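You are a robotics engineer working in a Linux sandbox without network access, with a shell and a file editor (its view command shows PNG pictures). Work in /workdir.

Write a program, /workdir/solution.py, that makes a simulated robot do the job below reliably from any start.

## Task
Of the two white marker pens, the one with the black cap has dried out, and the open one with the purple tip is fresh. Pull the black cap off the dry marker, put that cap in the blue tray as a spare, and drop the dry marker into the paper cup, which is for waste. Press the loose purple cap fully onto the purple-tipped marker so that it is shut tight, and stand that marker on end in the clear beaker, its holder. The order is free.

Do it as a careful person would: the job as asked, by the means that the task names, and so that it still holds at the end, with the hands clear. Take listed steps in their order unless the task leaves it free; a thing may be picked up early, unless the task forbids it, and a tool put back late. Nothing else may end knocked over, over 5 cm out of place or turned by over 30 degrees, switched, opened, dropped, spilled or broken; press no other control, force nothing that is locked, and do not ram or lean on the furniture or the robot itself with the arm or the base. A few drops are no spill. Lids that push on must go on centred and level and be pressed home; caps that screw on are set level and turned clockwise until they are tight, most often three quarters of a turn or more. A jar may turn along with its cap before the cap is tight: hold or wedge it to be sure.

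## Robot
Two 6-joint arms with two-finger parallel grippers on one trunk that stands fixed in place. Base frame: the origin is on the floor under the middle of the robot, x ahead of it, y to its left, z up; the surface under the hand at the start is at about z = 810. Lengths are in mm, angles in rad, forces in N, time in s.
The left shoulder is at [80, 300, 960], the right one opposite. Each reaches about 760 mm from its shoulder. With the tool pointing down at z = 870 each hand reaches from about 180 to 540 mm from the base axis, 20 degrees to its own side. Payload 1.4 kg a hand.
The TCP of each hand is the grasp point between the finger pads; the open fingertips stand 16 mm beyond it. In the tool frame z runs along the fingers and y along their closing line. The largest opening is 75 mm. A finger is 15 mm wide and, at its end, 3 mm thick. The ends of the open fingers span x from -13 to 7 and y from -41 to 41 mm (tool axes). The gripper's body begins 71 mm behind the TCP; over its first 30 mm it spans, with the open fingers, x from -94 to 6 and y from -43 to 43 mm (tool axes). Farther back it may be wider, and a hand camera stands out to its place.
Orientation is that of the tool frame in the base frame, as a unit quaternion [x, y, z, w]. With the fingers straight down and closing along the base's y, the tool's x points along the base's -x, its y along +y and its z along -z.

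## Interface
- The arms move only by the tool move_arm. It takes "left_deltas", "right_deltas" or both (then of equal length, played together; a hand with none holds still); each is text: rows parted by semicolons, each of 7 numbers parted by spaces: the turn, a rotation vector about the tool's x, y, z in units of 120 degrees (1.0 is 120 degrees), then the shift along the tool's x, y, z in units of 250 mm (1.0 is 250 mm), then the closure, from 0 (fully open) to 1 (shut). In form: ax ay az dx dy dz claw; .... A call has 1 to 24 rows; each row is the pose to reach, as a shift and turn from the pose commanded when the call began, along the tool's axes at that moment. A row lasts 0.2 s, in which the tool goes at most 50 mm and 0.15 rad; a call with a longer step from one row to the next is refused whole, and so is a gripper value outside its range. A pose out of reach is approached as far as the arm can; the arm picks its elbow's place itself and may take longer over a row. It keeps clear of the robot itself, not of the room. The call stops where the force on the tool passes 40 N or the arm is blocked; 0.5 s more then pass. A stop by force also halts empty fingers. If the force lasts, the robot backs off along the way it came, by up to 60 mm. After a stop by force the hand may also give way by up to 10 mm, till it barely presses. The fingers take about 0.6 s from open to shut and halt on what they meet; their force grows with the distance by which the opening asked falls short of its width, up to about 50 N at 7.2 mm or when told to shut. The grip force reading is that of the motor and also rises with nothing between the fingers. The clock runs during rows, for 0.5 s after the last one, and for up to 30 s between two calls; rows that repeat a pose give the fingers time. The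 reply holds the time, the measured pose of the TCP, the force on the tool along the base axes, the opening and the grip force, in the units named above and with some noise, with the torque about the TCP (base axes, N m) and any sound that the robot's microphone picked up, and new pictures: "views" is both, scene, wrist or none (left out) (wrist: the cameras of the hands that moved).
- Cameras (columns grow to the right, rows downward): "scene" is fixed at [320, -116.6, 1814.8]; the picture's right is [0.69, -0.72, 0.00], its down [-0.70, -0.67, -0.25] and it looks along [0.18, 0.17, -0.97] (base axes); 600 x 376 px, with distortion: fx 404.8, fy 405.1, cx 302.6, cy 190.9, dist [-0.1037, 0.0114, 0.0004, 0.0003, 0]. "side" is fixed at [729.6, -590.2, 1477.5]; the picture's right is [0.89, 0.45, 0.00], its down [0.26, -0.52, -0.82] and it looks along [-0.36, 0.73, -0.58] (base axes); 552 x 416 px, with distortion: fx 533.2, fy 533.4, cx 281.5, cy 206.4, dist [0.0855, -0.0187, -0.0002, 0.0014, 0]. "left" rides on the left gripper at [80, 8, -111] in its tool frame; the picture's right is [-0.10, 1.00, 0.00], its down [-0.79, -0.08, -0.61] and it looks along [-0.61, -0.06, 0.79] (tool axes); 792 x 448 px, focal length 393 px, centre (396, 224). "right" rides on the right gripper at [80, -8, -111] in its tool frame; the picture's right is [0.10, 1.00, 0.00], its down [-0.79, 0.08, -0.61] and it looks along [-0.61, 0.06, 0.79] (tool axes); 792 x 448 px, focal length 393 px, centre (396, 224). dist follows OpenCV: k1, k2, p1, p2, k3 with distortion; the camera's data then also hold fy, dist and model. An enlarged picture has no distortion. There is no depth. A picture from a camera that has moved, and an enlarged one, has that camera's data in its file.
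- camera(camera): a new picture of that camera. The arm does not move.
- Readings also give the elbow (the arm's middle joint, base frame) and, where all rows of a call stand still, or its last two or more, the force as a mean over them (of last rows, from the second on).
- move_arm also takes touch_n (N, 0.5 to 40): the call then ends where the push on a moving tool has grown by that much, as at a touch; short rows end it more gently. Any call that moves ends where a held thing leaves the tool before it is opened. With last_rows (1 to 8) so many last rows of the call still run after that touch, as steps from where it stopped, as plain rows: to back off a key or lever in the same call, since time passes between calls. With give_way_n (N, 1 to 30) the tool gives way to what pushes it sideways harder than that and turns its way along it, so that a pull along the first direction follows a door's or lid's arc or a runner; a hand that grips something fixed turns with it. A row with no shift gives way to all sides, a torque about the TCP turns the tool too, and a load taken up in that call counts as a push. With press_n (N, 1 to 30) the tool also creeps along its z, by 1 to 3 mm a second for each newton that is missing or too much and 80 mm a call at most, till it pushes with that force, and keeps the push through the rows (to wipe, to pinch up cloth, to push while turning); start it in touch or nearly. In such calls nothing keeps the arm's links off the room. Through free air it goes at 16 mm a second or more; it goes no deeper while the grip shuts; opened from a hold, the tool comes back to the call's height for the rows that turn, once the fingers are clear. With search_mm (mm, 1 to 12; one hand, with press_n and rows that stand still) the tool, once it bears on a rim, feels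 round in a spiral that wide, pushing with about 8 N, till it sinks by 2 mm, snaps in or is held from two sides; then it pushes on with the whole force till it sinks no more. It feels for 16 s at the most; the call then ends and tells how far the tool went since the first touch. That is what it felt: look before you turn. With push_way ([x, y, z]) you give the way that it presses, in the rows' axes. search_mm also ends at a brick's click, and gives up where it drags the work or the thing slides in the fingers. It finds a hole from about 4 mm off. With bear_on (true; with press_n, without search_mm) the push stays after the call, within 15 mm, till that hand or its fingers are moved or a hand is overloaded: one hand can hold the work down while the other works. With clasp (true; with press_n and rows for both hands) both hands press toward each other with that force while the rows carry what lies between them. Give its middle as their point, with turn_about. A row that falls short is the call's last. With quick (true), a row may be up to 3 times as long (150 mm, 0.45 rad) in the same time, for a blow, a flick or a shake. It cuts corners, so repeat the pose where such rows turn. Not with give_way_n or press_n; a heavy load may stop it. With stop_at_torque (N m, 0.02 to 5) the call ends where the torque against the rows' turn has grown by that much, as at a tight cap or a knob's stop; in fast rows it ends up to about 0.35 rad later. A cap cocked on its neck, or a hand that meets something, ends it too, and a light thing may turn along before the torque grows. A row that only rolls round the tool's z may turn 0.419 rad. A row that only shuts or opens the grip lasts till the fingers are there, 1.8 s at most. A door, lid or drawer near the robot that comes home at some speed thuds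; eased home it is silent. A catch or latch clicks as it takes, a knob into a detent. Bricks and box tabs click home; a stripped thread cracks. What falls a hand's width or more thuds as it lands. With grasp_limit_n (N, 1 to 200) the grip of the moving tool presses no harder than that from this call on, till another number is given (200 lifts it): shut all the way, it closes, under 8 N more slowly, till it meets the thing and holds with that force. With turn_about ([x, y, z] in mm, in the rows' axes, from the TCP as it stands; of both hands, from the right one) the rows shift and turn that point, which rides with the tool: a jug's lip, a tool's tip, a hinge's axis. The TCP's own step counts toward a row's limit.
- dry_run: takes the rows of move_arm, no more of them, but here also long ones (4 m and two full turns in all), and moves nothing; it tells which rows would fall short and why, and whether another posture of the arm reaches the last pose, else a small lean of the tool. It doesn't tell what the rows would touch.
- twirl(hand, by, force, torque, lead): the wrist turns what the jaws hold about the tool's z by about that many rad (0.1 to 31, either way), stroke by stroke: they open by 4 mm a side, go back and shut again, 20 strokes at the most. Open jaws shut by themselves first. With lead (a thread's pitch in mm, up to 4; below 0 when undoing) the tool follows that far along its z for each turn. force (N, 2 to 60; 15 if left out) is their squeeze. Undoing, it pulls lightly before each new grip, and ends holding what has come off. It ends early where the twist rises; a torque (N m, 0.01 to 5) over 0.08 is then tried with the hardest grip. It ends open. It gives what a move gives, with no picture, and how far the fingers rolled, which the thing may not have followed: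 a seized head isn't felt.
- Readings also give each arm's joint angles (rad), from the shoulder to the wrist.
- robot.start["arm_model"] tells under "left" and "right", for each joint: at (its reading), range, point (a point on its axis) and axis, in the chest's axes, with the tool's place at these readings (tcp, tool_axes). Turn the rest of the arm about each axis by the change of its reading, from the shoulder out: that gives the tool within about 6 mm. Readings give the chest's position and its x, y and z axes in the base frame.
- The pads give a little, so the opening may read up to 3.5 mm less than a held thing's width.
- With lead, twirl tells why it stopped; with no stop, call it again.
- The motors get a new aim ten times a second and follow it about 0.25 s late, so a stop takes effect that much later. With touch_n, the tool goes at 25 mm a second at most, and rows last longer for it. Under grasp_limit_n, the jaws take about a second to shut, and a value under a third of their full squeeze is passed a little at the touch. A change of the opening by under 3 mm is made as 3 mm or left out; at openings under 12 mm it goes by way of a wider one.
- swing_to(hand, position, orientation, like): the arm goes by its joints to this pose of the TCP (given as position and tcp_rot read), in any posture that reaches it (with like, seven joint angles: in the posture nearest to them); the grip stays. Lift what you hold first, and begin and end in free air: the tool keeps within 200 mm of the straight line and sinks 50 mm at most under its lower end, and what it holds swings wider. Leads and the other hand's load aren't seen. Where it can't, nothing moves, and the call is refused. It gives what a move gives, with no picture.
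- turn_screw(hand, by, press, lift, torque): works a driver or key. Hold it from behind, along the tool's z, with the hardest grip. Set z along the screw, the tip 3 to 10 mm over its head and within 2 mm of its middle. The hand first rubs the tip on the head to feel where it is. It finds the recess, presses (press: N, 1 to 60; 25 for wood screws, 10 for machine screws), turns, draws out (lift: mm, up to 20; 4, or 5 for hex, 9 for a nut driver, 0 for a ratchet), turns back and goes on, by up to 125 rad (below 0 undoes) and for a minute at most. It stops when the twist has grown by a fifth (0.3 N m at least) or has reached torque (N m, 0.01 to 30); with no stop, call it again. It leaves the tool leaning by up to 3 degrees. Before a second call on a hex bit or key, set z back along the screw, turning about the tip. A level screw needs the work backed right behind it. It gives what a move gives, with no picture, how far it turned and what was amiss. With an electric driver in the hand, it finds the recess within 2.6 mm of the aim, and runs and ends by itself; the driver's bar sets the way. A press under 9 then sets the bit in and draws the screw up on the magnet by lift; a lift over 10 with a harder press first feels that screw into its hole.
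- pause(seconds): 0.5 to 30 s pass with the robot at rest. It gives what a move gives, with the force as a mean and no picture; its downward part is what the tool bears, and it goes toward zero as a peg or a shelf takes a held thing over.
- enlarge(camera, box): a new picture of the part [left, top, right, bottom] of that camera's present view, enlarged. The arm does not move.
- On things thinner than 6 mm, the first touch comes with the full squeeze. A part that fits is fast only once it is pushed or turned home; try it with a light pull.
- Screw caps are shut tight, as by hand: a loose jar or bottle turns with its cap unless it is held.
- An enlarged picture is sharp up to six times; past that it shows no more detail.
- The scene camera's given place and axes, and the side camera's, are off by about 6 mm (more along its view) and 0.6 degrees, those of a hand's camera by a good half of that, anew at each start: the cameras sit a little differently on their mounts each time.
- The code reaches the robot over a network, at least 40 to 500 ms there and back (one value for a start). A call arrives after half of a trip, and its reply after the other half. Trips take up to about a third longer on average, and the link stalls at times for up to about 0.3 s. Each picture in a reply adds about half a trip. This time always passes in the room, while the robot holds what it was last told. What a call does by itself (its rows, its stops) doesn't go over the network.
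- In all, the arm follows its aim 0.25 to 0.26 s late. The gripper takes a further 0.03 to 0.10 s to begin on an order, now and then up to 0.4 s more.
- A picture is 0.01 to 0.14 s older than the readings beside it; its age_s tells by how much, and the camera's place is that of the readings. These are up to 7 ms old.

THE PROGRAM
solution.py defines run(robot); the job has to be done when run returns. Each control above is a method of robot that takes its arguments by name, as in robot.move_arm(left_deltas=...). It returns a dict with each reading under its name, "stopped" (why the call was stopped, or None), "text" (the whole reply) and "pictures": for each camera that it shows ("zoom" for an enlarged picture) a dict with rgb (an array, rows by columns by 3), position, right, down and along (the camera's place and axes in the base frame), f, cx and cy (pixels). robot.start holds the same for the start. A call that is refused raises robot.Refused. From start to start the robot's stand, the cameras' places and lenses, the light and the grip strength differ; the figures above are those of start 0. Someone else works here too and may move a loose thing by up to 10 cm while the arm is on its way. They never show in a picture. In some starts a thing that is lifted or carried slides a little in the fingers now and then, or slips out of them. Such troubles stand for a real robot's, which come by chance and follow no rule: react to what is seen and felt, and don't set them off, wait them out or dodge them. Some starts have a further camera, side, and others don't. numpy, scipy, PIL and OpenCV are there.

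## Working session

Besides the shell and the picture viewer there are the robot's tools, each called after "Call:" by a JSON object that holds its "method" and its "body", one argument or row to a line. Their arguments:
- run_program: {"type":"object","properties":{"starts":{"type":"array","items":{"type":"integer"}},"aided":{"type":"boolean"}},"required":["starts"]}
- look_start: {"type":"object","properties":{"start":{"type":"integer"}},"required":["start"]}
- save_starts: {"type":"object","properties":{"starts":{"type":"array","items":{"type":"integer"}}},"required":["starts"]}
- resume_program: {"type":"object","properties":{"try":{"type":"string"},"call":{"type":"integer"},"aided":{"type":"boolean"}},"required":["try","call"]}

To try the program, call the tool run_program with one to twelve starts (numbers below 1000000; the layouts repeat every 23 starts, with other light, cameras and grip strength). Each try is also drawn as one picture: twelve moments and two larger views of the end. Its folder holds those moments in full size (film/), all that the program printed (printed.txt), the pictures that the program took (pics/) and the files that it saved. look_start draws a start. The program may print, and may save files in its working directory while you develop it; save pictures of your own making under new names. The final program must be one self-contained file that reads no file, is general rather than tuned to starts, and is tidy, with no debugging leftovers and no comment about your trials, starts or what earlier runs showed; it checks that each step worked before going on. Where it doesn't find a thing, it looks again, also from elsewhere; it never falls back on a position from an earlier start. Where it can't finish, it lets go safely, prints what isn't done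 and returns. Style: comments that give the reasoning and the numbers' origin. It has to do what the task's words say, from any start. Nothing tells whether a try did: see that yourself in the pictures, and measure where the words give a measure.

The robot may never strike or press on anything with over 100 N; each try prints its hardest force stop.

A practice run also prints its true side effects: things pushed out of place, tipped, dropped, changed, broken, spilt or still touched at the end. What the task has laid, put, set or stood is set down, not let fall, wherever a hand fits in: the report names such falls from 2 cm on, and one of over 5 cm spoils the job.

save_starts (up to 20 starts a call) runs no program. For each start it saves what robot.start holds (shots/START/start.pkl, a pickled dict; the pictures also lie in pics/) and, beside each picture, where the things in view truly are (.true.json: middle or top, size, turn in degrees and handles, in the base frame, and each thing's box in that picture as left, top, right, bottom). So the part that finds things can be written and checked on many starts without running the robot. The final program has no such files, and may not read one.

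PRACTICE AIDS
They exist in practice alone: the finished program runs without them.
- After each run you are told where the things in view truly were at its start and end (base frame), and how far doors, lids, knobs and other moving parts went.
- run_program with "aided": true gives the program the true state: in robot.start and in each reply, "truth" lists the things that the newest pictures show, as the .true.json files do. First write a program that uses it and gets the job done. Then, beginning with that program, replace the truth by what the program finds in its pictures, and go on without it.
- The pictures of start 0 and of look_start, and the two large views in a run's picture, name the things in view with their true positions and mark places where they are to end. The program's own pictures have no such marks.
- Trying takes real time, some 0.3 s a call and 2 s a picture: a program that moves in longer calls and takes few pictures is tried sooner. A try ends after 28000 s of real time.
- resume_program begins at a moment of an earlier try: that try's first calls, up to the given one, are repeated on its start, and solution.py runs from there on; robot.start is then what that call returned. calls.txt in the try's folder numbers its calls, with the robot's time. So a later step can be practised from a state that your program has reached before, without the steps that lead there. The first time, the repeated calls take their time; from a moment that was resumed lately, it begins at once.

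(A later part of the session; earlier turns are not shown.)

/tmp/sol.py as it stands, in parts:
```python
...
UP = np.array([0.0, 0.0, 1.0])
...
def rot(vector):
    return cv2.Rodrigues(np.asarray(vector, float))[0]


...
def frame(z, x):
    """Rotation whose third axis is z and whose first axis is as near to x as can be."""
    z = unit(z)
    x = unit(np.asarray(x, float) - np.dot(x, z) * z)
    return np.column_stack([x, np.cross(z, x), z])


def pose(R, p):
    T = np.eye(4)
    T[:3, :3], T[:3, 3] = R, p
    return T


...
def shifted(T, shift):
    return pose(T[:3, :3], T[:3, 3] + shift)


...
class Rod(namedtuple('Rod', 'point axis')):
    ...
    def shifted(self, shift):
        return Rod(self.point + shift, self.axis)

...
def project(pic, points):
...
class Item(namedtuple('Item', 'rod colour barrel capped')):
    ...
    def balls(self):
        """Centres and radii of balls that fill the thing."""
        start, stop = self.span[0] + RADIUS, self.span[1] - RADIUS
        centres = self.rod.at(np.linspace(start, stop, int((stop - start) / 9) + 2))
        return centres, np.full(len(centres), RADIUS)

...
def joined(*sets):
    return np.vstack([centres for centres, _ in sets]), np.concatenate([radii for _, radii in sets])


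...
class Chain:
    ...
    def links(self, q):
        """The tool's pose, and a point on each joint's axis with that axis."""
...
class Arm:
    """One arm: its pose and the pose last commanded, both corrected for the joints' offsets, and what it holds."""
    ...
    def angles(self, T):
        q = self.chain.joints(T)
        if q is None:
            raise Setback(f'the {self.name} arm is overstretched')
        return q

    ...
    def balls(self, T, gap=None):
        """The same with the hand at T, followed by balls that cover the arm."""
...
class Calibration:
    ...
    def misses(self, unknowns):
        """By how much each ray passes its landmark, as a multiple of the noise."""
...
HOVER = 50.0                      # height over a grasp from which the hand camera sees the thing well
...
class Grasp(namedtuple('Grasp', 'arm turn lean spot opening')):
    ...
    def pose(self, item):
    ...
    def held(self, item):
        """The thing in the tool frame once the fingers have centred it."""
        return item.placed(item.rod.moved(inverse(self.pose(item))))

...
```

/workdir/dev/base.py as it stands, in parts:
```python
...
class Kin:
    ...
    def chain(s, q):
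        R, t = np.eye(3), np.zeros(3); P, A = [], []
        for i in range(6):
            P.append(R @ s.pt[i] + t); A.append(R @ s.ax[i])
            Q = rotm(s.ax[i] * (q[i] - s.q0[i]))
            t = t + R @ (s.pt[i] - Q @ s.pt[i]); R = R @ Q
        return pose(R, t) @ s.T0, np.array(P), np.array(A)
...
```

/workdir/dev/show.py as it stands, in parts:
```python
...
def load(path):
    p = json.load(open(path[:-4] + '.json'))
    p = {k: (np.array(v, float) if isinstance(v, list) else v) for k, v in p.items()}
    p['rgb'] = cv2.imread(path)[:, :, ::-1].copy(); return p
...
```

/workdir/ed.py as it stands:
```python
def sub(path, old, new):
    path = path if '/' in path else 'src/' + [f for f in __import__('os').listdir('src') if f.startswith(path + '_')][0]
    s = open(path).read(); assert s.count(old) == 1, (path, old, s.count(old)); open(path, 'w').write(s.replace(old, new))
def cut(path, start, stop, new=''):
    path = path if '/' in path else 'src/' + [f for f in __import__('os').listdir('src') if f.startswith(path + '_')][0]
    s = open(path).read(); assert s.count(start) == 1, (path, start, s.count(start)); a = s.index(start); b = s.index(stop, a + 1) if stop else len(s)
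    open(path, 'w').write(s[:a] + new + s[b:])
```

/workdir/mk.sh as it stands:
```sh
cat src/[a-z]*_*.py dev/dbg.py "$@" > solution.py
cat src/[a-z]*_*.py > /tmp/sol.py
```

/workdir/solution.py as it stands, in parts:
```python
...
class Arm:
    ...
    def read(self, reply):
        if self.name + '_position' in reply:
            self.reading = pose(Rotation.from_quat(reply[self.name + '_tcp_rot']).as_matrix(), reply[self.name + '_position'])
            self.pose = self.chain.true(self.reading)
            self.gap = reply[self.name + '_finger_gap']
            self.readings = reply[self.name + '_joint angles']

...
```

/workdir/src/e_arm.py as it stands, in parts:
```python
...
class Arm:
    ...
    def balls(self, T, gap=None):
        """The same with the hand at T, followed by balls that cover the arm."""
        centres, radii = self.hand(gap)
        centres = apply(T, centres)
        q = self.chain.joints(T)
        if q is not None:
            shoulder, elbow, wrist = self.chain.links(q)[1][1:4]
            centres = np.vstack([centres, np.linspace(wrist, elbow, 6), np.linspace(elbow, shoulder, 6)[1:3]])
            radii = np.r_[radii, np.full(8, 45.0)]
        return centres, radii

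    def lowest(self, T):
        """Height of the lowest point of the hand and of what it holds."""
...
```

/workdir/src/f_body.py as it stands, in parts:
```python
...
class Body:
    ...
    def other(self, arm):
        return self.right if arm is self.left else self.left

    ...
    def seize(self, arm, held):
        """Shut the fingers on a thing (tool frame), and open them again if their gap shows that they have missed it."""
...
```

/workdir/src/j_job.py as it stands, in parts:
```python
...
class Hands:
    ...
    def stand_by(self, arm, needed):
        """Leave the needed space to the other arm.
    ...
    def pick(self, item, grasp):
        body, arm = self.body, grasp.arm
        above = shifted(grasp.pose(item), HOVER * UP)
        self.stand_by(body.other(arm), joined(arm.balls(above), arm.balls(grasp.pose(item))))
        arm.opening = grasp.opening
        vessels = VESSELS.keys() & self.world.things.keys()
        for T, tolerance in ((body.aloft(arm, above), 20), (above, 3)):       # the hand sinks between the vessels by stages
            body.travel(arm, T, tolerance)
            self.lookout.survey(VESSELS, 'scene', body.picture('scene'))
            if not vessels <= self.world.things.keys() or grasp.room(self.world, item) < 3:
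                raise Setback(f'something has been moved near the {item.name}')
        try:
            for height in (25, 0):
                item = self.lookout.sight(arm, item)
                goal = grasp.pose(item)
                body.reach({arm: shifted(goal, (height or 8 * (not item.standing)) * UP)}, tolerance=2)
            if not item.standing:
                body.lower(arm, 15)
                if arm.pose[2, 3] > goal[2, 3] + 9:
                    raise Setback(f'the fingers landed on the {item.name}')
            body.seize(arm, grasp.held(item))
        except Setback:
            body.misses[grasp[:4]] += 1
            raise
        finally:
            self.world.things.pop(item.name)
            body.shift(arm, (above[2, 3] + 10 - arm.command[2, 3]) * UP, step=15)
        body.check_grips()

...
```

```bash
cd /workdir && sh mk.sh && cat > dev/t_balls.py <<'E'
import sys,pickle,json; sys.path.insert(0,'/tmp')
from sol import *
st=pickle.load(open('shots/100/start.pkl','rb'))
def draw(name,cam,poses,box):
    pic=st['pictures'][cam]; im=cv2.imread('runs/040_start100/pics/'+name); k=5
    im=cv2.resize(im,None,fx=k,fy=k,interpolation=cv2.INTER_CUBIC)
    for side,p,z,x in poses:
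        arm=Arm(side,st); T=pose(frame(z,x),p); c,r=arm.balls(T,40)
        _,o,a=arm.chain.links(arm.angles(T))
        for cc,rr,col in [(c_,r_,(0,255,0)) for c_,r_ in zip(c,r) if r_>14]+[(o[4]+52*a[4],36,(0,0,255))]:
            u=project(pic,cc); d=(cc-pic['position'])@pic['along']
            cv2.circle(im,tuple(((u+.5)*k).astype(int).tolist()),int(rr*pic['f']/d*k),col,1)
    return cv2.resize(im[box[1]*k:box[3]*k,box[0]*k:box[2]*k],(800,600))
a=draw('100_scene.png','scene',[('left',[448.8,-42.3,877.9],[0,-.62,-.79],[0,.79,-.62]),('right',[390.5,-200,960],[.34,.36,-.87],[-.59,-.63,-.5])],(220,100,460,280))
b=draw('116_side.png','side',[('right',[390.5,-150,890],[.1,.14,-.98],[-.57,-.8,-.17])],(180,20,460,230))
cv2.imwrite('v/m.png',np.hstack([a,b]))
E
python dev/t_balls.py
```

```text
(no output)
```

View /workdir/v/m.png

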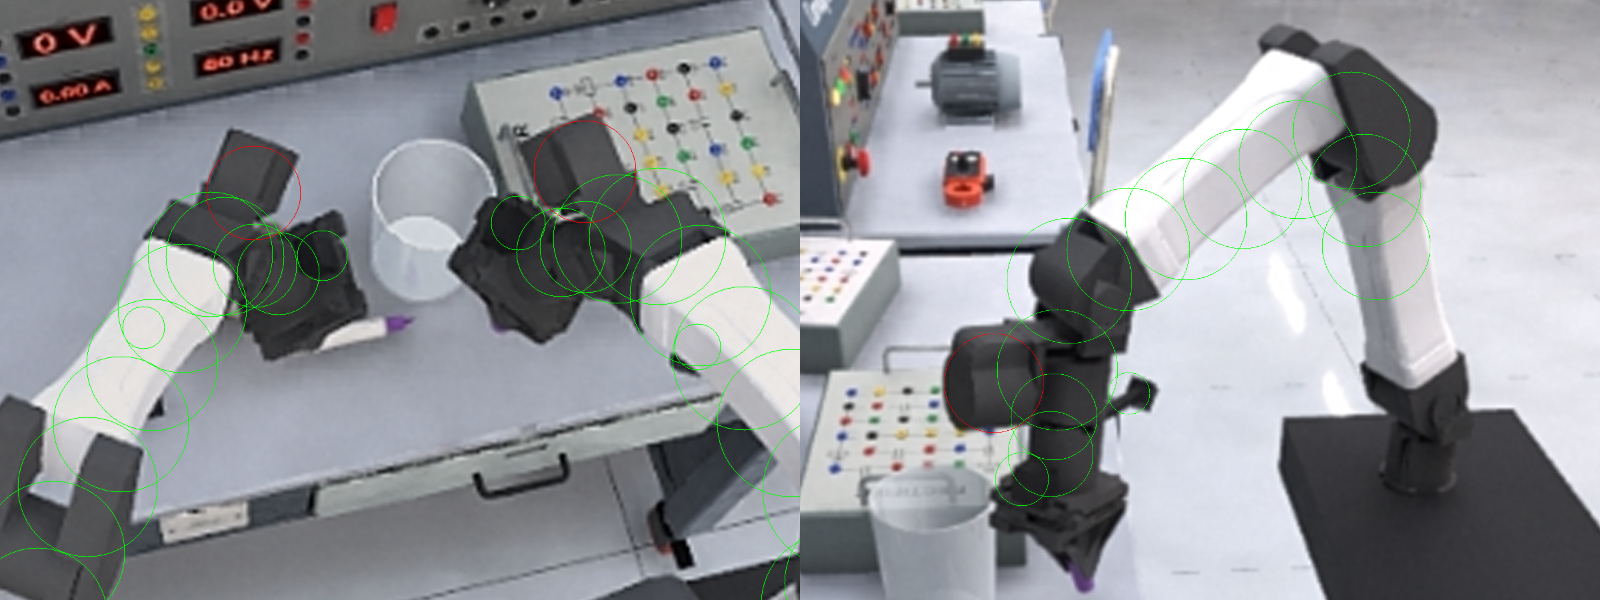

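```bash
cd /workdir && python - <<'E'
from ed import *
cut('e', "            shoulder, elbow, wrist = self.chain.links(q)[1][1:4]", "        return centres, radii\n\n    def lowest", '''            _, (_, shoulder, elbow, wrist, centre, _), axes = self.chain.links(q)
            # The forearm begins beside the elbow's axis, and the motor of the wrist's yaw stands out along that joint's.
            root = wrist + rot(-self.chain.kink * axes[2]) @ (elbow - wrist)
            centres = np.vstack([centres, np.linspace(wrist, root, 6), np.linspace(elbow, shoulder, 6)[:3], centre + 57 * axes[4]])
            radii = np.r_[radii, np.full(9, 45.0), 38.0]
''')
sub('j', '''        self.stand_by(body.other(arm), joined(arm.balls(above), arm.balls(grasp.pose(item))))
''', '''        body.misses[grasp[:4]] += 1               # until it has worked, so that a setback leads to another grasp
        self.stand_by(body.other(arm), joined(*(arm.balls(shifted(above, height * UP)) for height in (-HOVER, 0, 80))))
''')
sub('j', '''            body.seize(arm, grasp.held(item))
        except Setback:
            body.misses[grasp[:4]] += 1
            raise
''', '''            body.seize(arm, grasp.held(item))
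            body.misses[grasp[:4]] -= 1
''')
E
sh mk.sh && sed -i 's/+\[(o\[4\]+52\*a\[4\],36,(0,0,255))\]//' dev/t_balls.py && python dev/t_balls.py; sed -n '/    def pick/,/def lay_down/p' src/j_job.py
```

```text
    def pick(self, item, grasp):
        body, arm = self.body, grasp.arm
        above = shifted(grasp.pose(item), HOVER * UP)
        body.misses[grasp[:4]] += 1               # until it has worked, so that a setback leads to another grasp
        self.stand_by(body.other(arm), joined(*(arm.balls(shifted(above, height * UP)) for height in (-HOVER, 0, 80))))
        arm.opening = grasp.opening
        vessels = VESSELS.keys() & self.world.things.keys()
        for T, tolerance in ((body.aloft(arm, above), 20), (above, 3)):       # the hand sinks between the vessels by stages
            body.travel(arm, T, tolerance)
            self.lookout.survey(VESSELS, 'scene', body.picture('scene'))
            if not vessels <= self.world.things.keys() or grasp.room(self.world, item) < 3:
                raise Setback(f'something has been moved near the {item.name}')
        try:
            for height in (25, 0):
                item = self.lookout.sight(arm, item)
                goal = grasp.pose(item)
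                body.reach({arm: shifted(goal, (height or 8 * (not item.standing)) * UP)}, tolerance=2)
            if not item.standing:
                body.lower(arm, 15)
                if arm.pose[2, 3] > goal[2, 3] + 9:
                    raise Setback(f'the fingers landed on the {item.name}')
            body.seize(arm, grasp.held(item))
            body.misses[grasp[:4]] -= 1
        finally:
            self.world.things.pop(item.name)
            body.shift(arm, (above[2, 3] + 10 - arm.command[2, 3]) * UP, step=15)
        body.check_grips()

    def lay_down(self, arm, goal, height):
```

View /workdir/v/m.png

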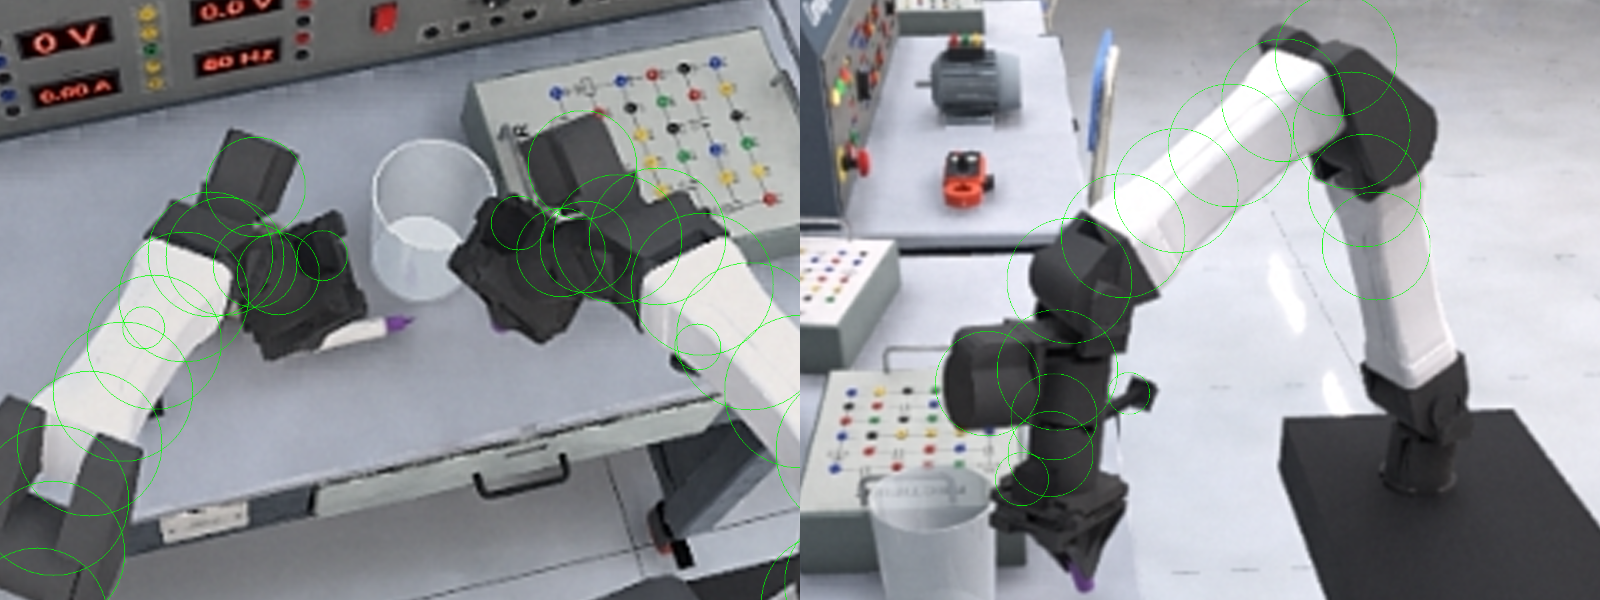

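```bash
cd /workdir && ls && wc -l src/* && cat mk.sh && cat dev/stale.py && cat dev/chaos.py && diff -r src_v8 src
```

```text
dev
ed.py
mk.sh
mont.py
pics
runs
shots
solution.py
src
src_v1
src_v2
src_v3
src_v4
src_v5
src_v6
src_v7
src_v8
start0
tr.sh
tr2.sh
trace.txt
v
   134 src/a_head.py
   283 src/b_vision.py
   149 src/c_survey.py
   161 src/d_world.py
   220 src/e_arm.py
   242 src/f_body.py
   142 src/fz_calibrate.py
   165 src/g_plan.py
   238 src/h_couple.py
   151 src/i_lookout.py
   582 src/j_job.py
  2467 total
cat src/[a-z]*_*.py dev/dbg.py "$@" > solution.py
cat src/[a-z]*_*.py > /tmp/sol.py

ST = {}
_choices = Job.choices
def _choices2(self):
    rng = ST.setdefault('rng', np.random.default_rng(int(self.body.cameras['scene']['rgb'].sum())))
    things = self.world.things
    if not self.streak and ST.get('n', 0) < 4 and rng.random() < 0.55 and self.done != set(HOMES):
        for _ in range(50):
            names = [n for n in things for _ in range(4 if n in VESSELS else 1)]
            name = names[rng.integers(len(names))]
            new = things[name].shifted(rng.uniform(50, 100) * heading(rng.uniform(0, 2 * np.pi)))
            pts = new.marks() * [1, 1, 0] + [0, 0, 819]
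            lo, hi = self.world.bounds
            if min(t.distance(pts).min() for n, t in things.items() if n != name) > 12 and pts[:, 0].min() > lo[0] - 50 and pts[:, 0].max() < hi[0] + 50 and pts[:, 1].min() > lo[1] - 25:
                ST['n'] = ST.get('n', 0) + 1
                print('STALE', name, things[name].centre.round(), 'believed at', new.centre.round())
                things[name] = new
                if name in self.world.containers: self.world.containers[name] = new
                break
    return _choices(self)
Job.choices = _choices2
Job.ROUNDS = 30

CH = {}
_play = Body.play
def _play2(self, paths):
    rng = CH.setdefault('rng', np.random.default_rng(int(self.cameras['scene']['rgb'].sum())))
    arm, path = next(iter(paths.items()))
    if len(paths) == 1 and arm.held and len(path) > 9 and CH.get('in_travel') and CH.get('n', 0) < 3 and CH.get(arm.held.name, 0) < 2 and rng.random() < 0.35:
        k = int(rng.integers(2, len(path) - 1)); CH['n'] = CH.get('n', 0) + 1; CH[arm.held.name] = CH.get(arm.held.name, 0) + 1
        _play(self, {arm: path[:k]})
        print('CHAOS drop', brief(arm.held.name), arm.held.capped, arm.carried().centre.round(), arm.carried().rod.axis.round(1))
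        for opening in (45, 45, 0):
            arm.opening = opening; _play(self, {arm: [arm.command] * 3})
        log('   gap', arm.gap); tell(self, 'slip'); self.check_grips()
        return _play(self, {arm: path[k:]})
    return _play(self, paths)
Body.play = _play2
_travel = Body.travel
def _travel2(self, *a, **k):
    CH['in_travel'] = 1
    try: return _travel(self, *a, **k)
    finally: CH['in_travel'] = 0
Body.travel = _travel2
Job.ROUNDS = 24
diff -r src_v8/e_arm.py src/e_arm.py
192,194c192,196
<             shoulder, elbow, wrist = self.chain.links(q)[1][1:4]
<             centres = np.vstack([centres, np.linspace(wrist, elbow, 6), np.linspace(elbow, shoulder, 6)[1:3]])
<             radii = np.r_[radii, np.full(8, 45.0)]
---
>             _, (_, shoulder, elbow, wrist, centre, _), axes = self.chain.links(q)
>             # The forearm begins beside the elbow's axis, and the motor of the wrist's yaw stands out along that joint's.
>             root = wrist + rot(-self.chain.kink * axes[2]) @ (elbow - wrist)
>             centres = np.vstack([centres, np.linspace(wrist, root, 6), np.linspace(elbow, shoulder, 6)[:3], centre + 57 * axes[4]])
>             radii = np.r_[radii, np.full(9, 45.0), 38.0]
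195a198,202
> 
>     def lowest(self, T):
>         """Height of the lowest point of the hand and of what it holds."""
>         centres, radii = joined(self.hand(), self.held.balls()) if self.held else self.hand()
>         return (apply(T, centres)[:, 2] - radii).min()
diff -r src_v8/f_body.py src/f_body.py
176,177c176,177
<             (centres, radii), higher = self.solid(arm, T), arm.chain.tool_at(q - [0, swing, 0, 0, 0, 0])
<             if (centres[:, 2] - radii).min() > ALOFT or room(higher) < least or arm.chain.margin(higher) < 0:
---
>             higher = arm.chain.tool_at(q - [0, swing, 0, 0, 0, 0])
>             if arm.lowest(T) > ALOFT - 4 or room(higher) < least or arm.chain.margin(higher) < 0:
186d185
<         hand, radii = joined(arm.hand(), arm.held.balls()) if arm.held else arm.hand()
205c204
<             lowest = [(apply(T, hand)[:, 2] - radii).min() for T in poses]
---
>             lowest = [arm.lowest(T) for T in poses]
diff -r src_v8/j_job.py src/j_job.py
40c40,43
<         """Leave the needed space to the other arm. What is held stays low and well over the desk, in case it slips out."""
---
>         """Leave the needed space to the other arm.
> 
>         What is held waits well within the desk and only just over the vessels' height, in case it slips out.
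>         """
46,48c49,50
<         for x, y, z, turn, lean in itertools.product((-25, 15, 55), (150, 200, 250, 300, 350), (890, 925, 960),
<                                                      (-1, -0.5, 0, 0.5, 1), (10, 30, 50)):
<             place = np.array([self.middle[0] + x, arm.side * y, z])
---
>         for x, y, turn, lean in itertools.product((-25, 15, 55), (150, 200, 250, 300, 350), (-1, -0.5, 0, 0.5, 1), (10, 30, 50, 70)):
>             place = np.array([self.middle[0] + x, arm.side * y, ALOFT])
49a52
>             T = shifted(T, (ALOFT - arm.lowest(T)) * UP)
52c55
<                 room = self.world.clearance(balls)
---
>                 room, merit = self.world.clearance(balls), (x - arm.carried(T).centre[2]) / 6 - 8 * apart(arm.pose, T)[1]
54c57
<                     options.append((min(room, separation(balls, needed) - 30, 40) + (x - z) / 6 - 8 * apart(arm.pose, T)[1], T))
---
>                     options.append((min(room, separation(balls, needed) - 30, 40) + merit, T))
84c87,88
<         self.stand_by(body.other(arm), joined(arm.balls(above), arm.balls(grasp.pose(item))))
---
>         body.misses[grasp[:4]] += 1               # until it has worked, so that a setback leads to another grasp
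>         self.stand_by(body.other(arm), joined(*(arm.balls(shifted(above, height * UP)) for height in (-HOVER, 0, 80))))
102,104c106
<         except Setback:
<             body.misses[grasp[:4]] += 1
<             raise
---
>             body.misses[grasp[:4]] -= 1
```

```bash
cd /workdir && sh mk.sh dev/stale.py && python -c "import ast;ast.parse(open('solution.py').read())" && cat src/j_job.py
```

```text
# ---------------------------------------------------------------- the steps

class Hands:
    """The steps that the job is made of. Each checks its result and raises a Setback if that is wanting."""

    BY_CAP, BY_BARREL = [24], [-68, -55, -42]     # places along a marker's axis

    def __init__(self, robot):
        self.world = World()
        self.body = Body(robot, self.world)
        self.lookout = Lookout(self.body)
        self.middle = None                        # a place on the desk that both arms reach
        self.ready = set()                        # names of the things that only have to be taken home

    # ---- getting out of the way

    def rise(self, arm):
        """Go straight up, over the tallest thing if the wrist allows it."""
        for height in np.arange(975, arm.command[2, 3] + 10, -20):
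            T = shifted(arm.command, (height - arm.command[2, 3]) * UP)
            if arm.chain.margin(T) > 0.03 and separation(self.body.solid(arm, T), self.body.solid(self.body.other(arm))) > 20:
                return self.body.glide({arm: T})
        return None

    def park(self, arm):
        """Swing an arm out to its side, where it hides nothing on the desk from above."""
        out = heading(arm.side * deg(60))
        goal = pose(leaning(-out, deg(10)), np.r_[(arm.chain.foot + 240 * out)[:2], 975])
        if apart(arm.pose, goal)[0] > 40:
            self.body.travel(arm, goal, tolerance=40)

    def park_free_arms(self):
        for arm in self.body.arms:
            if not arm.held:
                self.park(arm)

    def stand_by(self, arm, needed):
        """Leave the needed space to the other arm.

        What is held waits well within the desk and only just over the vessels' height, in case it slips out.
        """
        if not arm.held:
            return self.park(arm)
        if separation(self.body.solid(arm), needed) > 70:
            return None
        options = []
        for x, y, turn, lean in itertools.product((-25, 15, 55), (150, 200, 250, 300, 350), (-1, -0.5, 0, 0.5, 1), (10, 30, 50, 70)):
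            place = np.array([self.middle[0] + x, arm.side * y, ALOFT])
            T = pose(leaning(rot(turn * UP) @ (arm.chain.foot - place), deg(lean)), place)
            T = shifted(T, (ALOFT - arm.lowest(T)) * UP)
            if arm.chain.margin(T) > 0.15:
                balls = self.body.solid(arm, T)
                room, merit = self.world.clearance(balls), (x - arm.carried(T).centre[2]) / 6 - 8 * apart(arm.pose, T)[1]
                if room > 25:
                    options.append((min(room, separation(balls, needed) - 30, 40) + merit, T))
        if not options:
            raise Setback(f'no place for the {arm.name} arm to wait')
        return self.body.travel(arm, max(options, key=lambda option: option[0])[1], tolerance=8)

    def back_off(self, arm, distance, directions):
        """Go straight by the one of the directions that leaves most room."""
        def merit(direction):
            T = shifted(arm.command, distance * direction)
            return min(arm.chain.margin(T), 0.06) * 1000 + min(self.world.clearance(arm.balls(T)), 25)

        self.body.shift(arm, distance * max(map(unit, directions), key=merit), step=15)

    def let_go(self, arm, directions):
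        self.body.release(arm)
        self.back_off(arm, 55, directions)

    # ---- single things

    def grasps_for(self, item, arm):
        """The grasps that suit what is to be done with a thing next, best first."""
        if item.name in self.ready:               # a marker by either end, so that the other reaches into the vessel
            return plan_grasps(self.body, item, [arm], [-76, 28 if item.capped else -20])
        if item.capped:
            return plan_grasps(self.body, item, [arm], self.BY_CAP, fit_to_meet)
        return plan_grasps(self.body, item, [arm], self.BY_BARREL, fit_to_meet, ignore=['purple cap'])     # taken before it

    def pick(self, item, grasp):
        body, arm = self.body, grasp.arm
        above = shifted(grasp.pose(item), HOVER * UP)
        body.misses[grasp[:4]] += 1               # until it has worked, so that a setback leads to another grasp
        self.stand_by(body.other(arm), joined(*(arm.balls(shifted(above, height * UP)) for height in (-HOVER, 0, 80))))
        arm.opening = grasp.opening
        vessels = VESSELS.keys() & self.world.things.keys()
        for T, tolerance in ((body.aloft(arm, above), 20), (above, 3)):       # the hand sinks between the vessels by stages
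            body.travel(arm, T, tolerance)
            self.lookout.survey(VESSELS, 'scene', body.picture('scene'))
            if not vessels <= self.world.things.keys() or grasp.room(self.world, item) < 3:
                raise Setback(f'something has been moved near the {item.name}')
        try:
            for height in (25, 0):
                item = self.lookout.sight(arm, item)
                goal = grasp.pose(item)
                body.reach({arm: shifted(goal, (height or 8 * (not item.standing)) * UP)}, tolerance=2)
            if not item.standing:
                body.lower(arm, 15)
                if arm.pose[2, 3] > goal[2, 3] + 9:
                    raise Setback(f'the fingers landed on the {item.name}')
            body.seize(arm, grasp.held(item))
            body.misses[grasp[:4]] -= 1
        finally:
            self.world.things.pop(item.name)
            body.shift(arm, (above[2, 3] + 10 - arm.command[2, 3]) * UP, step=15)
        body.check_grips()

    def lay_down(self, arm, goal, height):
        """Lower the hand from over goal until the thing or a finger touches, and let go."""
        self.body.reach({arm: shifted(goal, 12 * UP)}, tolerance=4)
        self.body.lower(arm, 22)
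        self.body.check_grips()
        self.body.release(arm)
        self.body.shift(arm, height * UP, step=15)

    def put_aside(self, arm):
        """Lay what a hand holds on a free part of the desk that both arms reach."""
        places = [self.middle + [x, y, 0] for y in (0, 40, -40, 80, -80, 130, -130) for x in (0, 40)]
        goals = plan_laying(self.body, arm, arm.held, places, DESK)
        other = self.body.other(arm)
        if not goals:
            if not (arm.held.barrel and arm.held.by_cap) or other.held:
                raise Setback(f'no place to lay the {arm.held.name}')
            self.take_barrel(arm, 1)              # held end on, it can't be laid flat
            return self.hand_over(arm, other)

        def laid(T):
            item = arm.carried(T)
            axis = UP if item.standing else flat(item.rod.axis)
            return item.placed(Rod(np.r_[item.rod.point[:2], DESK + RADIUS * (not item.standing)], axis))

        # It should come to lie so that either hand has a few ways to take it again.
        goal = max(goals, key=lambda T: sum(len(self.grasps_for(laid(T), taker)[:4]) for taker in self.body.arms))
        item = laid(goal)
        self.stand_by(other, arm.balls(goal))
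        self.body.travel(arm, shifted(goal, HOVER * UP))
        self.lay_down(arm, goal, HOVER + 10)
        self.world.things[item.name] = item
        return self.park(arm)

    def plan_delivery(self, arm, held):
        """The poses by which a hand brings a thing into its home, from over it to down in it, or None."""
        home = HOMES[held.name]
        if home != 'tray':
            return plan_insertion(self.body, arm, held, home)
        tray = self.world.things[home]
        towards = flat(arm.chain.foot - tray.centre)
        goals = plan_laying(self.body, arm, held, [tray.centre + d * towards for d in (0, 20, 40)], DESK + FLOORS[home], home)
        return [shifted(goals[0], 95 * UP), goals[0]] if goals else None

    def watch(self, arm, T, needed):
        """Post the other hand so that it sees from the side what this one will hold at T; tells whether that worked."""
        body, other, item = self.body, self.body.other(arm), arm.carried(T)
        skyward = np.linspace(item.centre, body.overhead['position'], 20), np.zeros(20)       # the sight from above stays free
        marks = np.vstack([item.marks() + 30 * side * np.cross(item.rod.axis, T[:3, 1]) for side in (-1, 1)])
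        vantage = plan_vantage(body, other, marks, [T[:3, 1], -T[:3, 1]], 330, joined(needed, body.solid(arm), skyward))
        if vantage is not None:
            body.travel(other, vantage, tolerance=20)
        return vantage is not None

    def locate_held(self, arm):
        """See from the side, with the other hand's camera, whether a marker has slid or turned between the pads."""
        item, (centres, radii) = arm.carried(), self.body.blockers()
        view = self.body.close_up(self.body.other(arm).name, item.centre, 200)
        fit = fit_rod(view, item.shape, item.rod, Doubt(28, arm.pose[:3, 1], 6, 0.02, 0.4), (centres, radii + 4))
        seen = item.placed(fit.rod.moved(inverse(arm.pose)))
        # Up to about 12 mm are put down to what is left of the two arms' errors.
        if fit.quality > CLEAR and np.linalg.norm(far_end(seen).point - far_end(arm.held).point) > 12:
            arm.held = seen

    def confirm(self, arm, name):
        """Make sure that a vessel still stands where it did, drawing the hand aside if that hides it."""
        vessel = self.world.things[name]
        if self.lookout.hidden(vessel.marks()).mean() > 0.25:
            for T in (shifted(arm.pose, d * heading(a)) for d in (50, 90, 130, 170) for a in np.arange(8) * np.pi / 4):
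                if (arm.chain.margin(T) > 0.1 and self.lookout.hidden(vessel.marks(), balls=self.body.solid(arm, T)).mean() < 0.2
                        and self.world.clearance(self.body.solid(arm, T)) > 20):
                    self.body.travel(arm, T, tolerance=20)
                    break
        seen = next(self.lookout.vessels('scene', name, self.body.picture('scene')), None)
        self.world.enter(name, seen)
        if not seen or np.linalg.norm(seen.centre - vessel.centre) > 14:
            raise Setback(f'the {name} is no longer where it was')

    def deliver(self, arm, path):
        """Bring what a hand holds into its home, and let go of it there."""
        body, home = self.body, HOMES[arm.held.name]
        other, needed = body.other(arm), joined(body.solid(arm, path[0]), body.solid(arm, path[-1]))
        watched = arm.held.barrel and not other.held and self.watch(arm, path[0], needed)
        if not watched:
            self.stand_by(other, needed)
        body.travel(arm, path[0])
        if home == 'tray':
            if not all(map(self.lookout.tray_unmoved, ('scene', arm.name))):
                del self.world.things[home]
                raise Setback('the tray is no longer where it was')
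            return self.lay_down(arm, path[-1], 100)
        if watched:
            self.locate_held(arm)
        self.confirm(arm, home)
        path = plan_insertion(body, arm, arm.held, home, path[0])
        if path is None:
            raise Setback(f'no way into the {home}')
        body.travel(arm, path[0])
        for first in range(1, len(path), 4):
            part = path[first:first + 4]
            body.play({arm: [body.corrected(arm, between(A, B, t)) for A, B in zip(path[first - 1:], part) for t in (0.5, 1)]})
            body.settle({arm: part[-1]}, 4)
        body.lower(arm, 35 if home == 'beaker' else 6)
        body.check_grips()
        back = -arm.pose[:3, 2]
        return self.let_go(arm, [UP + back, UP, back])

    # ---- marker and cap together

    def hand_over(self, giver, keeper):
        """Leave a capped marker that both hands hold to one of them."""
        keeper.held = keeper.held._replace(barrel=True, capped=True)
        self.let_go(giver, [-giver.pose[:3, 2]])

    def untangle(self, coupling):
        """After a setback between the two hands: part them, and find out what each has got."""
        pen, cap = coupling.pen, coupling.cap
        if pen.held and cap.held:
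            if not coupling.part():
                self.hand_over(pen, cap)
            return
        for arm in (pen, cap):
            if not arm.held:
                self.let_go(arm, [-arm.pose[:3, 2]])
        for arm, shape in ((pen, lambda colour: cap_shape(colour)), (cap, lambda colour: marker_shape(colour, True)[:1])):
            if arm.held and self.lookout.carries(arm, shape(arm.held.colour)):
                arm.held = arm.held._replace(barrel=True, capped=True)

    def bring_together(self, pen_arm, cap_arm):
        """Hold an open marker and its cap on one line, some way apart."""
        poses = plan_meeting(self.body, pen_arm, pen_arm.held, cap_arm, cap_arm.held, self.middle, 1)
        if poses is None:
            self.put_aside(pen_arm)
            raise Setback('the hands have no place to meet')
        start = shifted(poses[pen_arm], -55 * cap_arm.carried(poses[cap_arm]).rod.axis)
        self.stand_by(cap_arm, self.body.solid(pen_arm, start))
        self.body.travel(pen_arm, start)
        self.body.travel(cap_arm, poses[cap_arm])
        return Coupling(self.body, pen_arm, cap_arm)

    def take_barrel(self, cap_arm, sense):
        """With the free hand, take the barrel of a marker that hangs by its cap."""
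        body, pen_arm = self.body, self.body.other(cap_arm)
        whole = cap_arm.held
        cap = whole._replace(barrel=False)
        for slant in np.radians([60, 45, 75, 30]):
            axis = np.array([math.sin(slant), 0, math.cos(slant)])
            pen = whole._replace(rod=Rod([-3, 0, 2] + (BARREL - 18) * axis, axis), capped=False)
            if slant == deg(30) or self.plan_delivery(pen_arm, pen):
                poses = plan_meeting(body, pen_arm, pen, cap_arm, cap, self.middle, sense)
                if poses:
                    break
        else:
            raise Setback('the hands have no place to meet')
        self.park(pen_arm)
        body.travel(cap_arm, poses[cap_arm])
        line, closing = cap_arm.carried().rod, poses[pen_arm][:3, 1]
        pen_arm.opening = 50
        body.travel(pen_arm, hand_for(pen.rod, line.shifted(-50 * line.axis), closing))
        barrel = [Part('white', -BARREL, -10, RADIUS, (-1,), ())]
        try:
            for distance in (25, 0):
                view = body.close_up(pen_arm.name, line.at(-55), 150)
                fit = fit_rod(view, barrel, line, Doubt(20, None, 6, 0.03, 0.11), body.blockers())
                if fit.quality < CLEAR:
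                    raise Setback(f'the barrel of the {whole.name} is not where it should be')
                line = fit.rod
                body.reach({pen_arm: hand_for(pen.rod, line.shifted(-distance * line.axis), closing)}, tolerance=2)
            body.check_grips()
            body.seize(pen_arm, pen)
        except Setback:
            self.let_go(pen_arm, [-line.axis])
            raise
        cap_arm.held = cap
        return Coupling(body, pen_arm, cap_arm)

    def shut(self, coupling, joined_already):
        """Put the cap on, press it home, and leave the marker to a hand that can take it to the beaker."""
        try:
            if joined_already:
                coupling.pen.believe(coupling.line)
            else:
                coupling.measure()
                if not any(coupling.enter(turn) for turn in np.arange(4) * 2.4):
                    raise Setback('the neck did not go into the cap')
            force = coupling.press()
            snapped = 'snap' in self.body.heard
            if not (snapped or force >= 25) or not coupling.holds():
                raise Setback('the purple cap did not go home')
            coupling.press(min(force, 25))        # in case the trial pull has eased it
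        except Setback:
            self.untangle(coupling)
            raise
        self.ready.add('purple marker')
        whole = coupling.pen.held._replace(capped=True)
        if self.plan_delivery(coupling.cap, whole.placed(coupling.cap.held.rod)):
            self.hand_over(coupling.pen, coupling.cap)
        else:
            self.hand_over(coupling.cap, coupling.pen)

    def uncap(self, coupling):
        pen = coupling.pen.held
        coupling.pen.believe(coupling.line)       # the two arms' readings disagree by some mm
        try:
            if not coupling.pull():
                raise Setback('the black cap did not come off')
        except Setback:
            self.untangle(coupling)
            raise
        coupling.pen.held = pen


# ---------------------------------------------------------------- what to do next

class Job(Hands):
    """Looks, takes the step that is due, and looks again, so that a setback only costs a round."""

    ROUNDS = 40                                   # nine are needed when all goes well
    PATIENCE = 8                                  # setbacks in a row after which the job is given up

    def __init__(self, robot):
        super().__init__(robot)
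        self.delivered = set()                    # names of the things that have been let go of in their homes
        self.done = set()                         # of those that have been seen there
        self.lost = set()                         # of the things that a whole search has not found
        self.streak = 0                           # setbacks since the last step that worked

    def holder(self, name):
        return next((arm for arm in self.body.arms if arm.held and arm.held.name == name), None)

    def known(self, name):
        return self.holder(name).held if self.holder(name) else self.world.things.get(name)

    def wanted(self):
        """The things that should be found on the desk."""
        names = ['cup', 'beaker', 'tray', 'black marker', 'purple marker']
        for colour in ('black', 'purple'):
            marker = self.known(colour + ' marker')
            if marker and not marker.capped or colour + ' cap' in self.ready:
                names.append(colour + ' cap')
        return [name for name in names if name not in self.done and not self.holder(name)]

    def missing(self):
        return {name for name in self.wanted() if name not in self.world.things}

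    def survey(self, camera='scene'):
        """The containers bound the search for the markers, and how these are found tells which loose caps there are."""
        pic = self.body.picture(camera)

        def at_home(names):
            return {name for name in names if self.lookout.occupied(HOMES[name], camera, pic)}

        self.lookout.survey([*VESSELS, 'tray'], camera, pic)
        self.done |= at_home(self.delivered - self.done)
        for kind in ('marker', 'cap'):
            self.lookout.survey([name for name in self.wanted() if name.endswith(kind)], camera, pic)
        self.done |= at_home(self.missing() & self.ready - self.delivered)       # it may have slipped out just there

    def survey_past(self, arms):
        """Survey from above with these arms out of the way."""
        for arm in arms:
            if not arm.held and arm.pose[0, 3] > 250:
                self.attempt(self.rise, arm)
            self.attempt(self.stand_by, arm, self.body.solid(arm))
        self.survey()

    def peer(self, place):
        """Survey a patch of the desk, a little larger than the tray, with the camera of a free hand."""
        body, patch = self.body, np.array(list(itertools.product((-100, 0, 100), (-140, 0, 140), (DESK, DESK + TRAY_HEIGHT))))
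        arm = min((arm for arm in body.arms if not arm.held), key=lambda arm: np.linalg.norm(arm.chain.foot - place))
        for _ in range(3):
            vantage = plan_vantage(body, arm, patch + [*place[:2], 0], [-UP], 480, body.solid(body.other(arm)))
            if vantage is None:
                break
            body.travel(arm, vantage, tolerance=20)
            self.survey(arm.name)
            if 'tray' in self.world.things or self.lookout.glimpse is None:
                break
            place = self.lookout.glimpse.centre   # a part of the tray shows, so the rest is near
        self.park(arm)

    def searches(self):
        """Ever wider searches, each as an action and its argument."""
        free, loaded = ([arm for arm in self.body.arms if bool(arm.held) == busy] for busy in (False, True))
        yield self.survey_past, free
        if free and 'black cap' in self.missing() and 'tray' in self.world.things:    # which may be outside the overhead picture
            yield self.peer, self.world.things['tray'].centre
        if loaded:
            yield self.survey_past, loaded
        if 'side' in self.body.cameras and self.missing() != {'tray'}:                # too flat a view to outline a box
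            yield self.survey, 'side'
        # Patches all over the arms' reach; the outer ones first if the overhead picture leaves them out.
        places = [np.array([x, y, DESK]) for y in (140, -140, 420, -420) for x in (540, 380)]
        for place in sorted(places * bool(free), key=lambda place: bool(in_picture(self.body.overhead, place, 40))):
            yield self.peer, place

    def look(self):
        """Bring the world up to date, and search for what is missing."""
        if self.missing() <= self.lost:
            self.survey()
        for action, argument in self.searches():
            if self.missing() <= self.lost:
                break
            self.attempt(action, argument)
        self.lost = self.missing()
        items = [thing.centre[0] for thing in self.world.things.values() if isinstance(thing, Item)]
        if items and self.middle is None:
            self.middle = np.array([np.mean(items) - 10, 10, DESK])

    def calibrate(self):
        self.lost = {'tray'}                      # it is no landmark, so a search for it can wait
        self.look()
        calibration = Calibration(self.body)
        for arm in self.body.arms:
            self.attempt(calibration.examine, arm)
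            self.park(arm)
        # All places are now measured anew, and are good to about 10 mm.
        self.world.clear()
        self.lookout, self.middle, self.lost, self.body.room = Lookout(self.body), None, set(), 20.0

    def by_distance(self, name):
        return sorted(self.body.arms, key=lambda arm: np.linalg.norm(arm.chain.foot - self.world.things[name].centre))

    def relocate(self, item):
        """Move a thing that cannot be taken in a useful way to where it can."""
        grasps = plan_grasps(self.body, item, self.body.arms, self.BY_BARREL + [-80, -28, -12] + self.BY_CAP * item.capped, least=3)
        if not grasps:
            raise Setback(f'no way to take the {item.name}')
        self.pick(item, grasps[0])
        self.put_aside(grasps[0].arm)

    def take_home(self, name):
        """A thing that is ready: into its home with it."""
        arm = self.holder(name)
        if arm:
            path = self.plan_delivery(arm, arm.held)
            if path is None:
                return self.put_aside(arm)        # for the other arm, or for a better grasp
            self.deliver(arm, path)
            self.delivered.add(name)
            return self.park_free_arms()
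        self.delivered.discard(name)
        item = self.world.things[name]
        for arm in self.by_distance(HOMES[name]):
            for grasp in self.grasps_for(item, arm):
                if self.plan_delivery(arm, grasp.held(item)):
                    return self.pick(item, grasp)
        return self.relocate(item)

    def by_its_cap(self, name):
        """The hand that holds a capped marker by its cap; if there is none yet, takes a step towards that."""
        arm = self.holder(name)
        if arm and fit_to_meet(arm.held):
            return arm
        if arm:
            return self.put_aside(arm)
        item = self.world.things[name]
        for arm in self.by_distance('tray' if item.colour == 'black' else 'beaker'):
            for grasp in self.grasps_for(item, arm):
                return self.pick(item, grasp)
        return self.relocate(item)

    def cap_fresh_marker(self):
        """Get the cap into one hand and the marker into the other, then join them."""
        things, stuck = self.world.things, []
        for arm in self.body.arms:
            if arm.held and not fit_to_meet(arm.held):
                return self.put_aside(arm)
        if self.holder('purple cap') and self.holder('purple marker'):
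            return self.shut(self.bring_together(self.holder('purple marker'), self.holder('purple cap')), False)
        for cap_arm in self.by_distance('beaker'):
            roles = {'purple cap': cap_arm, 'purple marker': self.body.other(cap_arm)}
            if all(self.holder(name) in (None, arm) for name, arm in roles.items()):
                plans = {name: self.grasps_for(things[name], arm) for name, arm in roles.items() if not self.holder(name)}
                if all(plans.values()):
                    name = next(iter(plans))
                    return self.pick(things[name], plans[name][0])
                stuck += [name for name in plans if not plans[name]]
        for arm in self.body.arms:
            if arm.held:
                return self.put_aside(arm)
        return self.relocate(things[stuck[self.body.random.integers(len(stuck))]])

    def secure_fresh_cap(self):
        """A cap that is on its marker, but is not known to be home, is pressed home."""
        arm = self.by_its_cap('purple marker')
        if arm:
            self.shut(self.take_barrel(arm, 1), True)

    def uncap_dry_marker(self):
        arm = self.by_its_cap('black marker')
        if arm:
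            self.uncap(self.take_barrel(arm, -1))

    def choices(self):
        """The steps that could be taken now, the most obvious first."""
        things, fresh, dry = self.world.things, self.known('purple marker'), self.known('black marker')
        if fresh and not fresh.capped:
            self.ready.discard('purple marker')
        if dry and dry.capped and 'black cap' not in self.done:
            self.ready -= {'black marker', 'black cap'}
        elif dry or self.holder('black cap'):
            self.ready |= {'black marker', 'black cap'}
        held = [arm.held for arm in self.body.arms if arm.held]
        for item in held or [thing for thing in things.values() if isinstance(thing, Item)]:
            if item.name in self.ready and HOMES[item.name] in things:
                yield functools.partial(self.take_home, item.name)
        colours = {item.colour for item in held} or {'purple', 'black'}
        if fresh and 'purple' in colours and 'beaker' in things and 'purple marker' not in self.ready:
            if fresh.capped:
                yield self.secure_fresh_cap
            elif self.known('purple cap'):
                yield self.cap_fresh_marker
        if dry and 'black' in colours and 'cup' in things and 'tray' in things and 'black marker' not in self.ready:
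            yield self.uncap_dry_marker
        for item in held:
            yield functools.partial(self.put_aside, self.holder(item.name))

    def recover(self):
        """After a setback: forget what has slipped out, and get clear of whatever a hand may touch."""
        for arm in self.body.arms:
            if arm.held and arm.gap < 11:
                arm.held = None
            if apart(arm.pose, arm.command)[0] > 15:
                self.body.resync(arm)
            if self.world.clearance(self.body.solid(arm)) < 10:
                self.rise(arm)

    def attempt(self, action, *arguments):
        try:
            action(*arguments)
        except Setback as setback:
            print('Setback:', setback)
            return False
        return True

    def advance(self):
        self.look()
        if self.done == set(HOMES):               # see that it all still holds, now that the hands are clear
            self.done.clear()
            self.look()
        choices = list(self.choices())
        if choices:                               # a step that has failed twice in a row gives way to the next
            choices[self.streak // 2 % len(choices)]()
        elif self.done != set(HOMES):
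            self.lost.clear()
            self.lookout.mirages.clear()
            self.streak += 2                      # whole searches are not worth as many repeats
            raise Setback('not found: ' + ', '.join(self.missing()))

    def work(self):
        for arm in self.body.arms:
            self.attempt(self.rise, arm)
            self.attempt(self.park, arm)
        self.attempt(self.calibrate)
        for _ in range(self.ROUNDS):
            if self.done == set(HOMES) or self.streak >= self.PATIENCE:
                break
            self.streak = 0 if self.attempt(self.advance) else self.streak + 1
            if self.streak:
                self.attempt(self.recover)
        for arm in self.body.arms:
            if arm.held and not self.attempt(self.put_aside, arm):
                self.attempt(self.body.lower, arm, 200)
                self.attempt(self.let_go, arm, [UP])
            self.attempt(self.park, arm)
        for name, home in HOMES.items():
            print(f'The {name} is in the {home}.' if name in self.done else f'NOT DONE: the {name} is not seen in the {home}.')


def run(robot):
    Job(robot).work()
```

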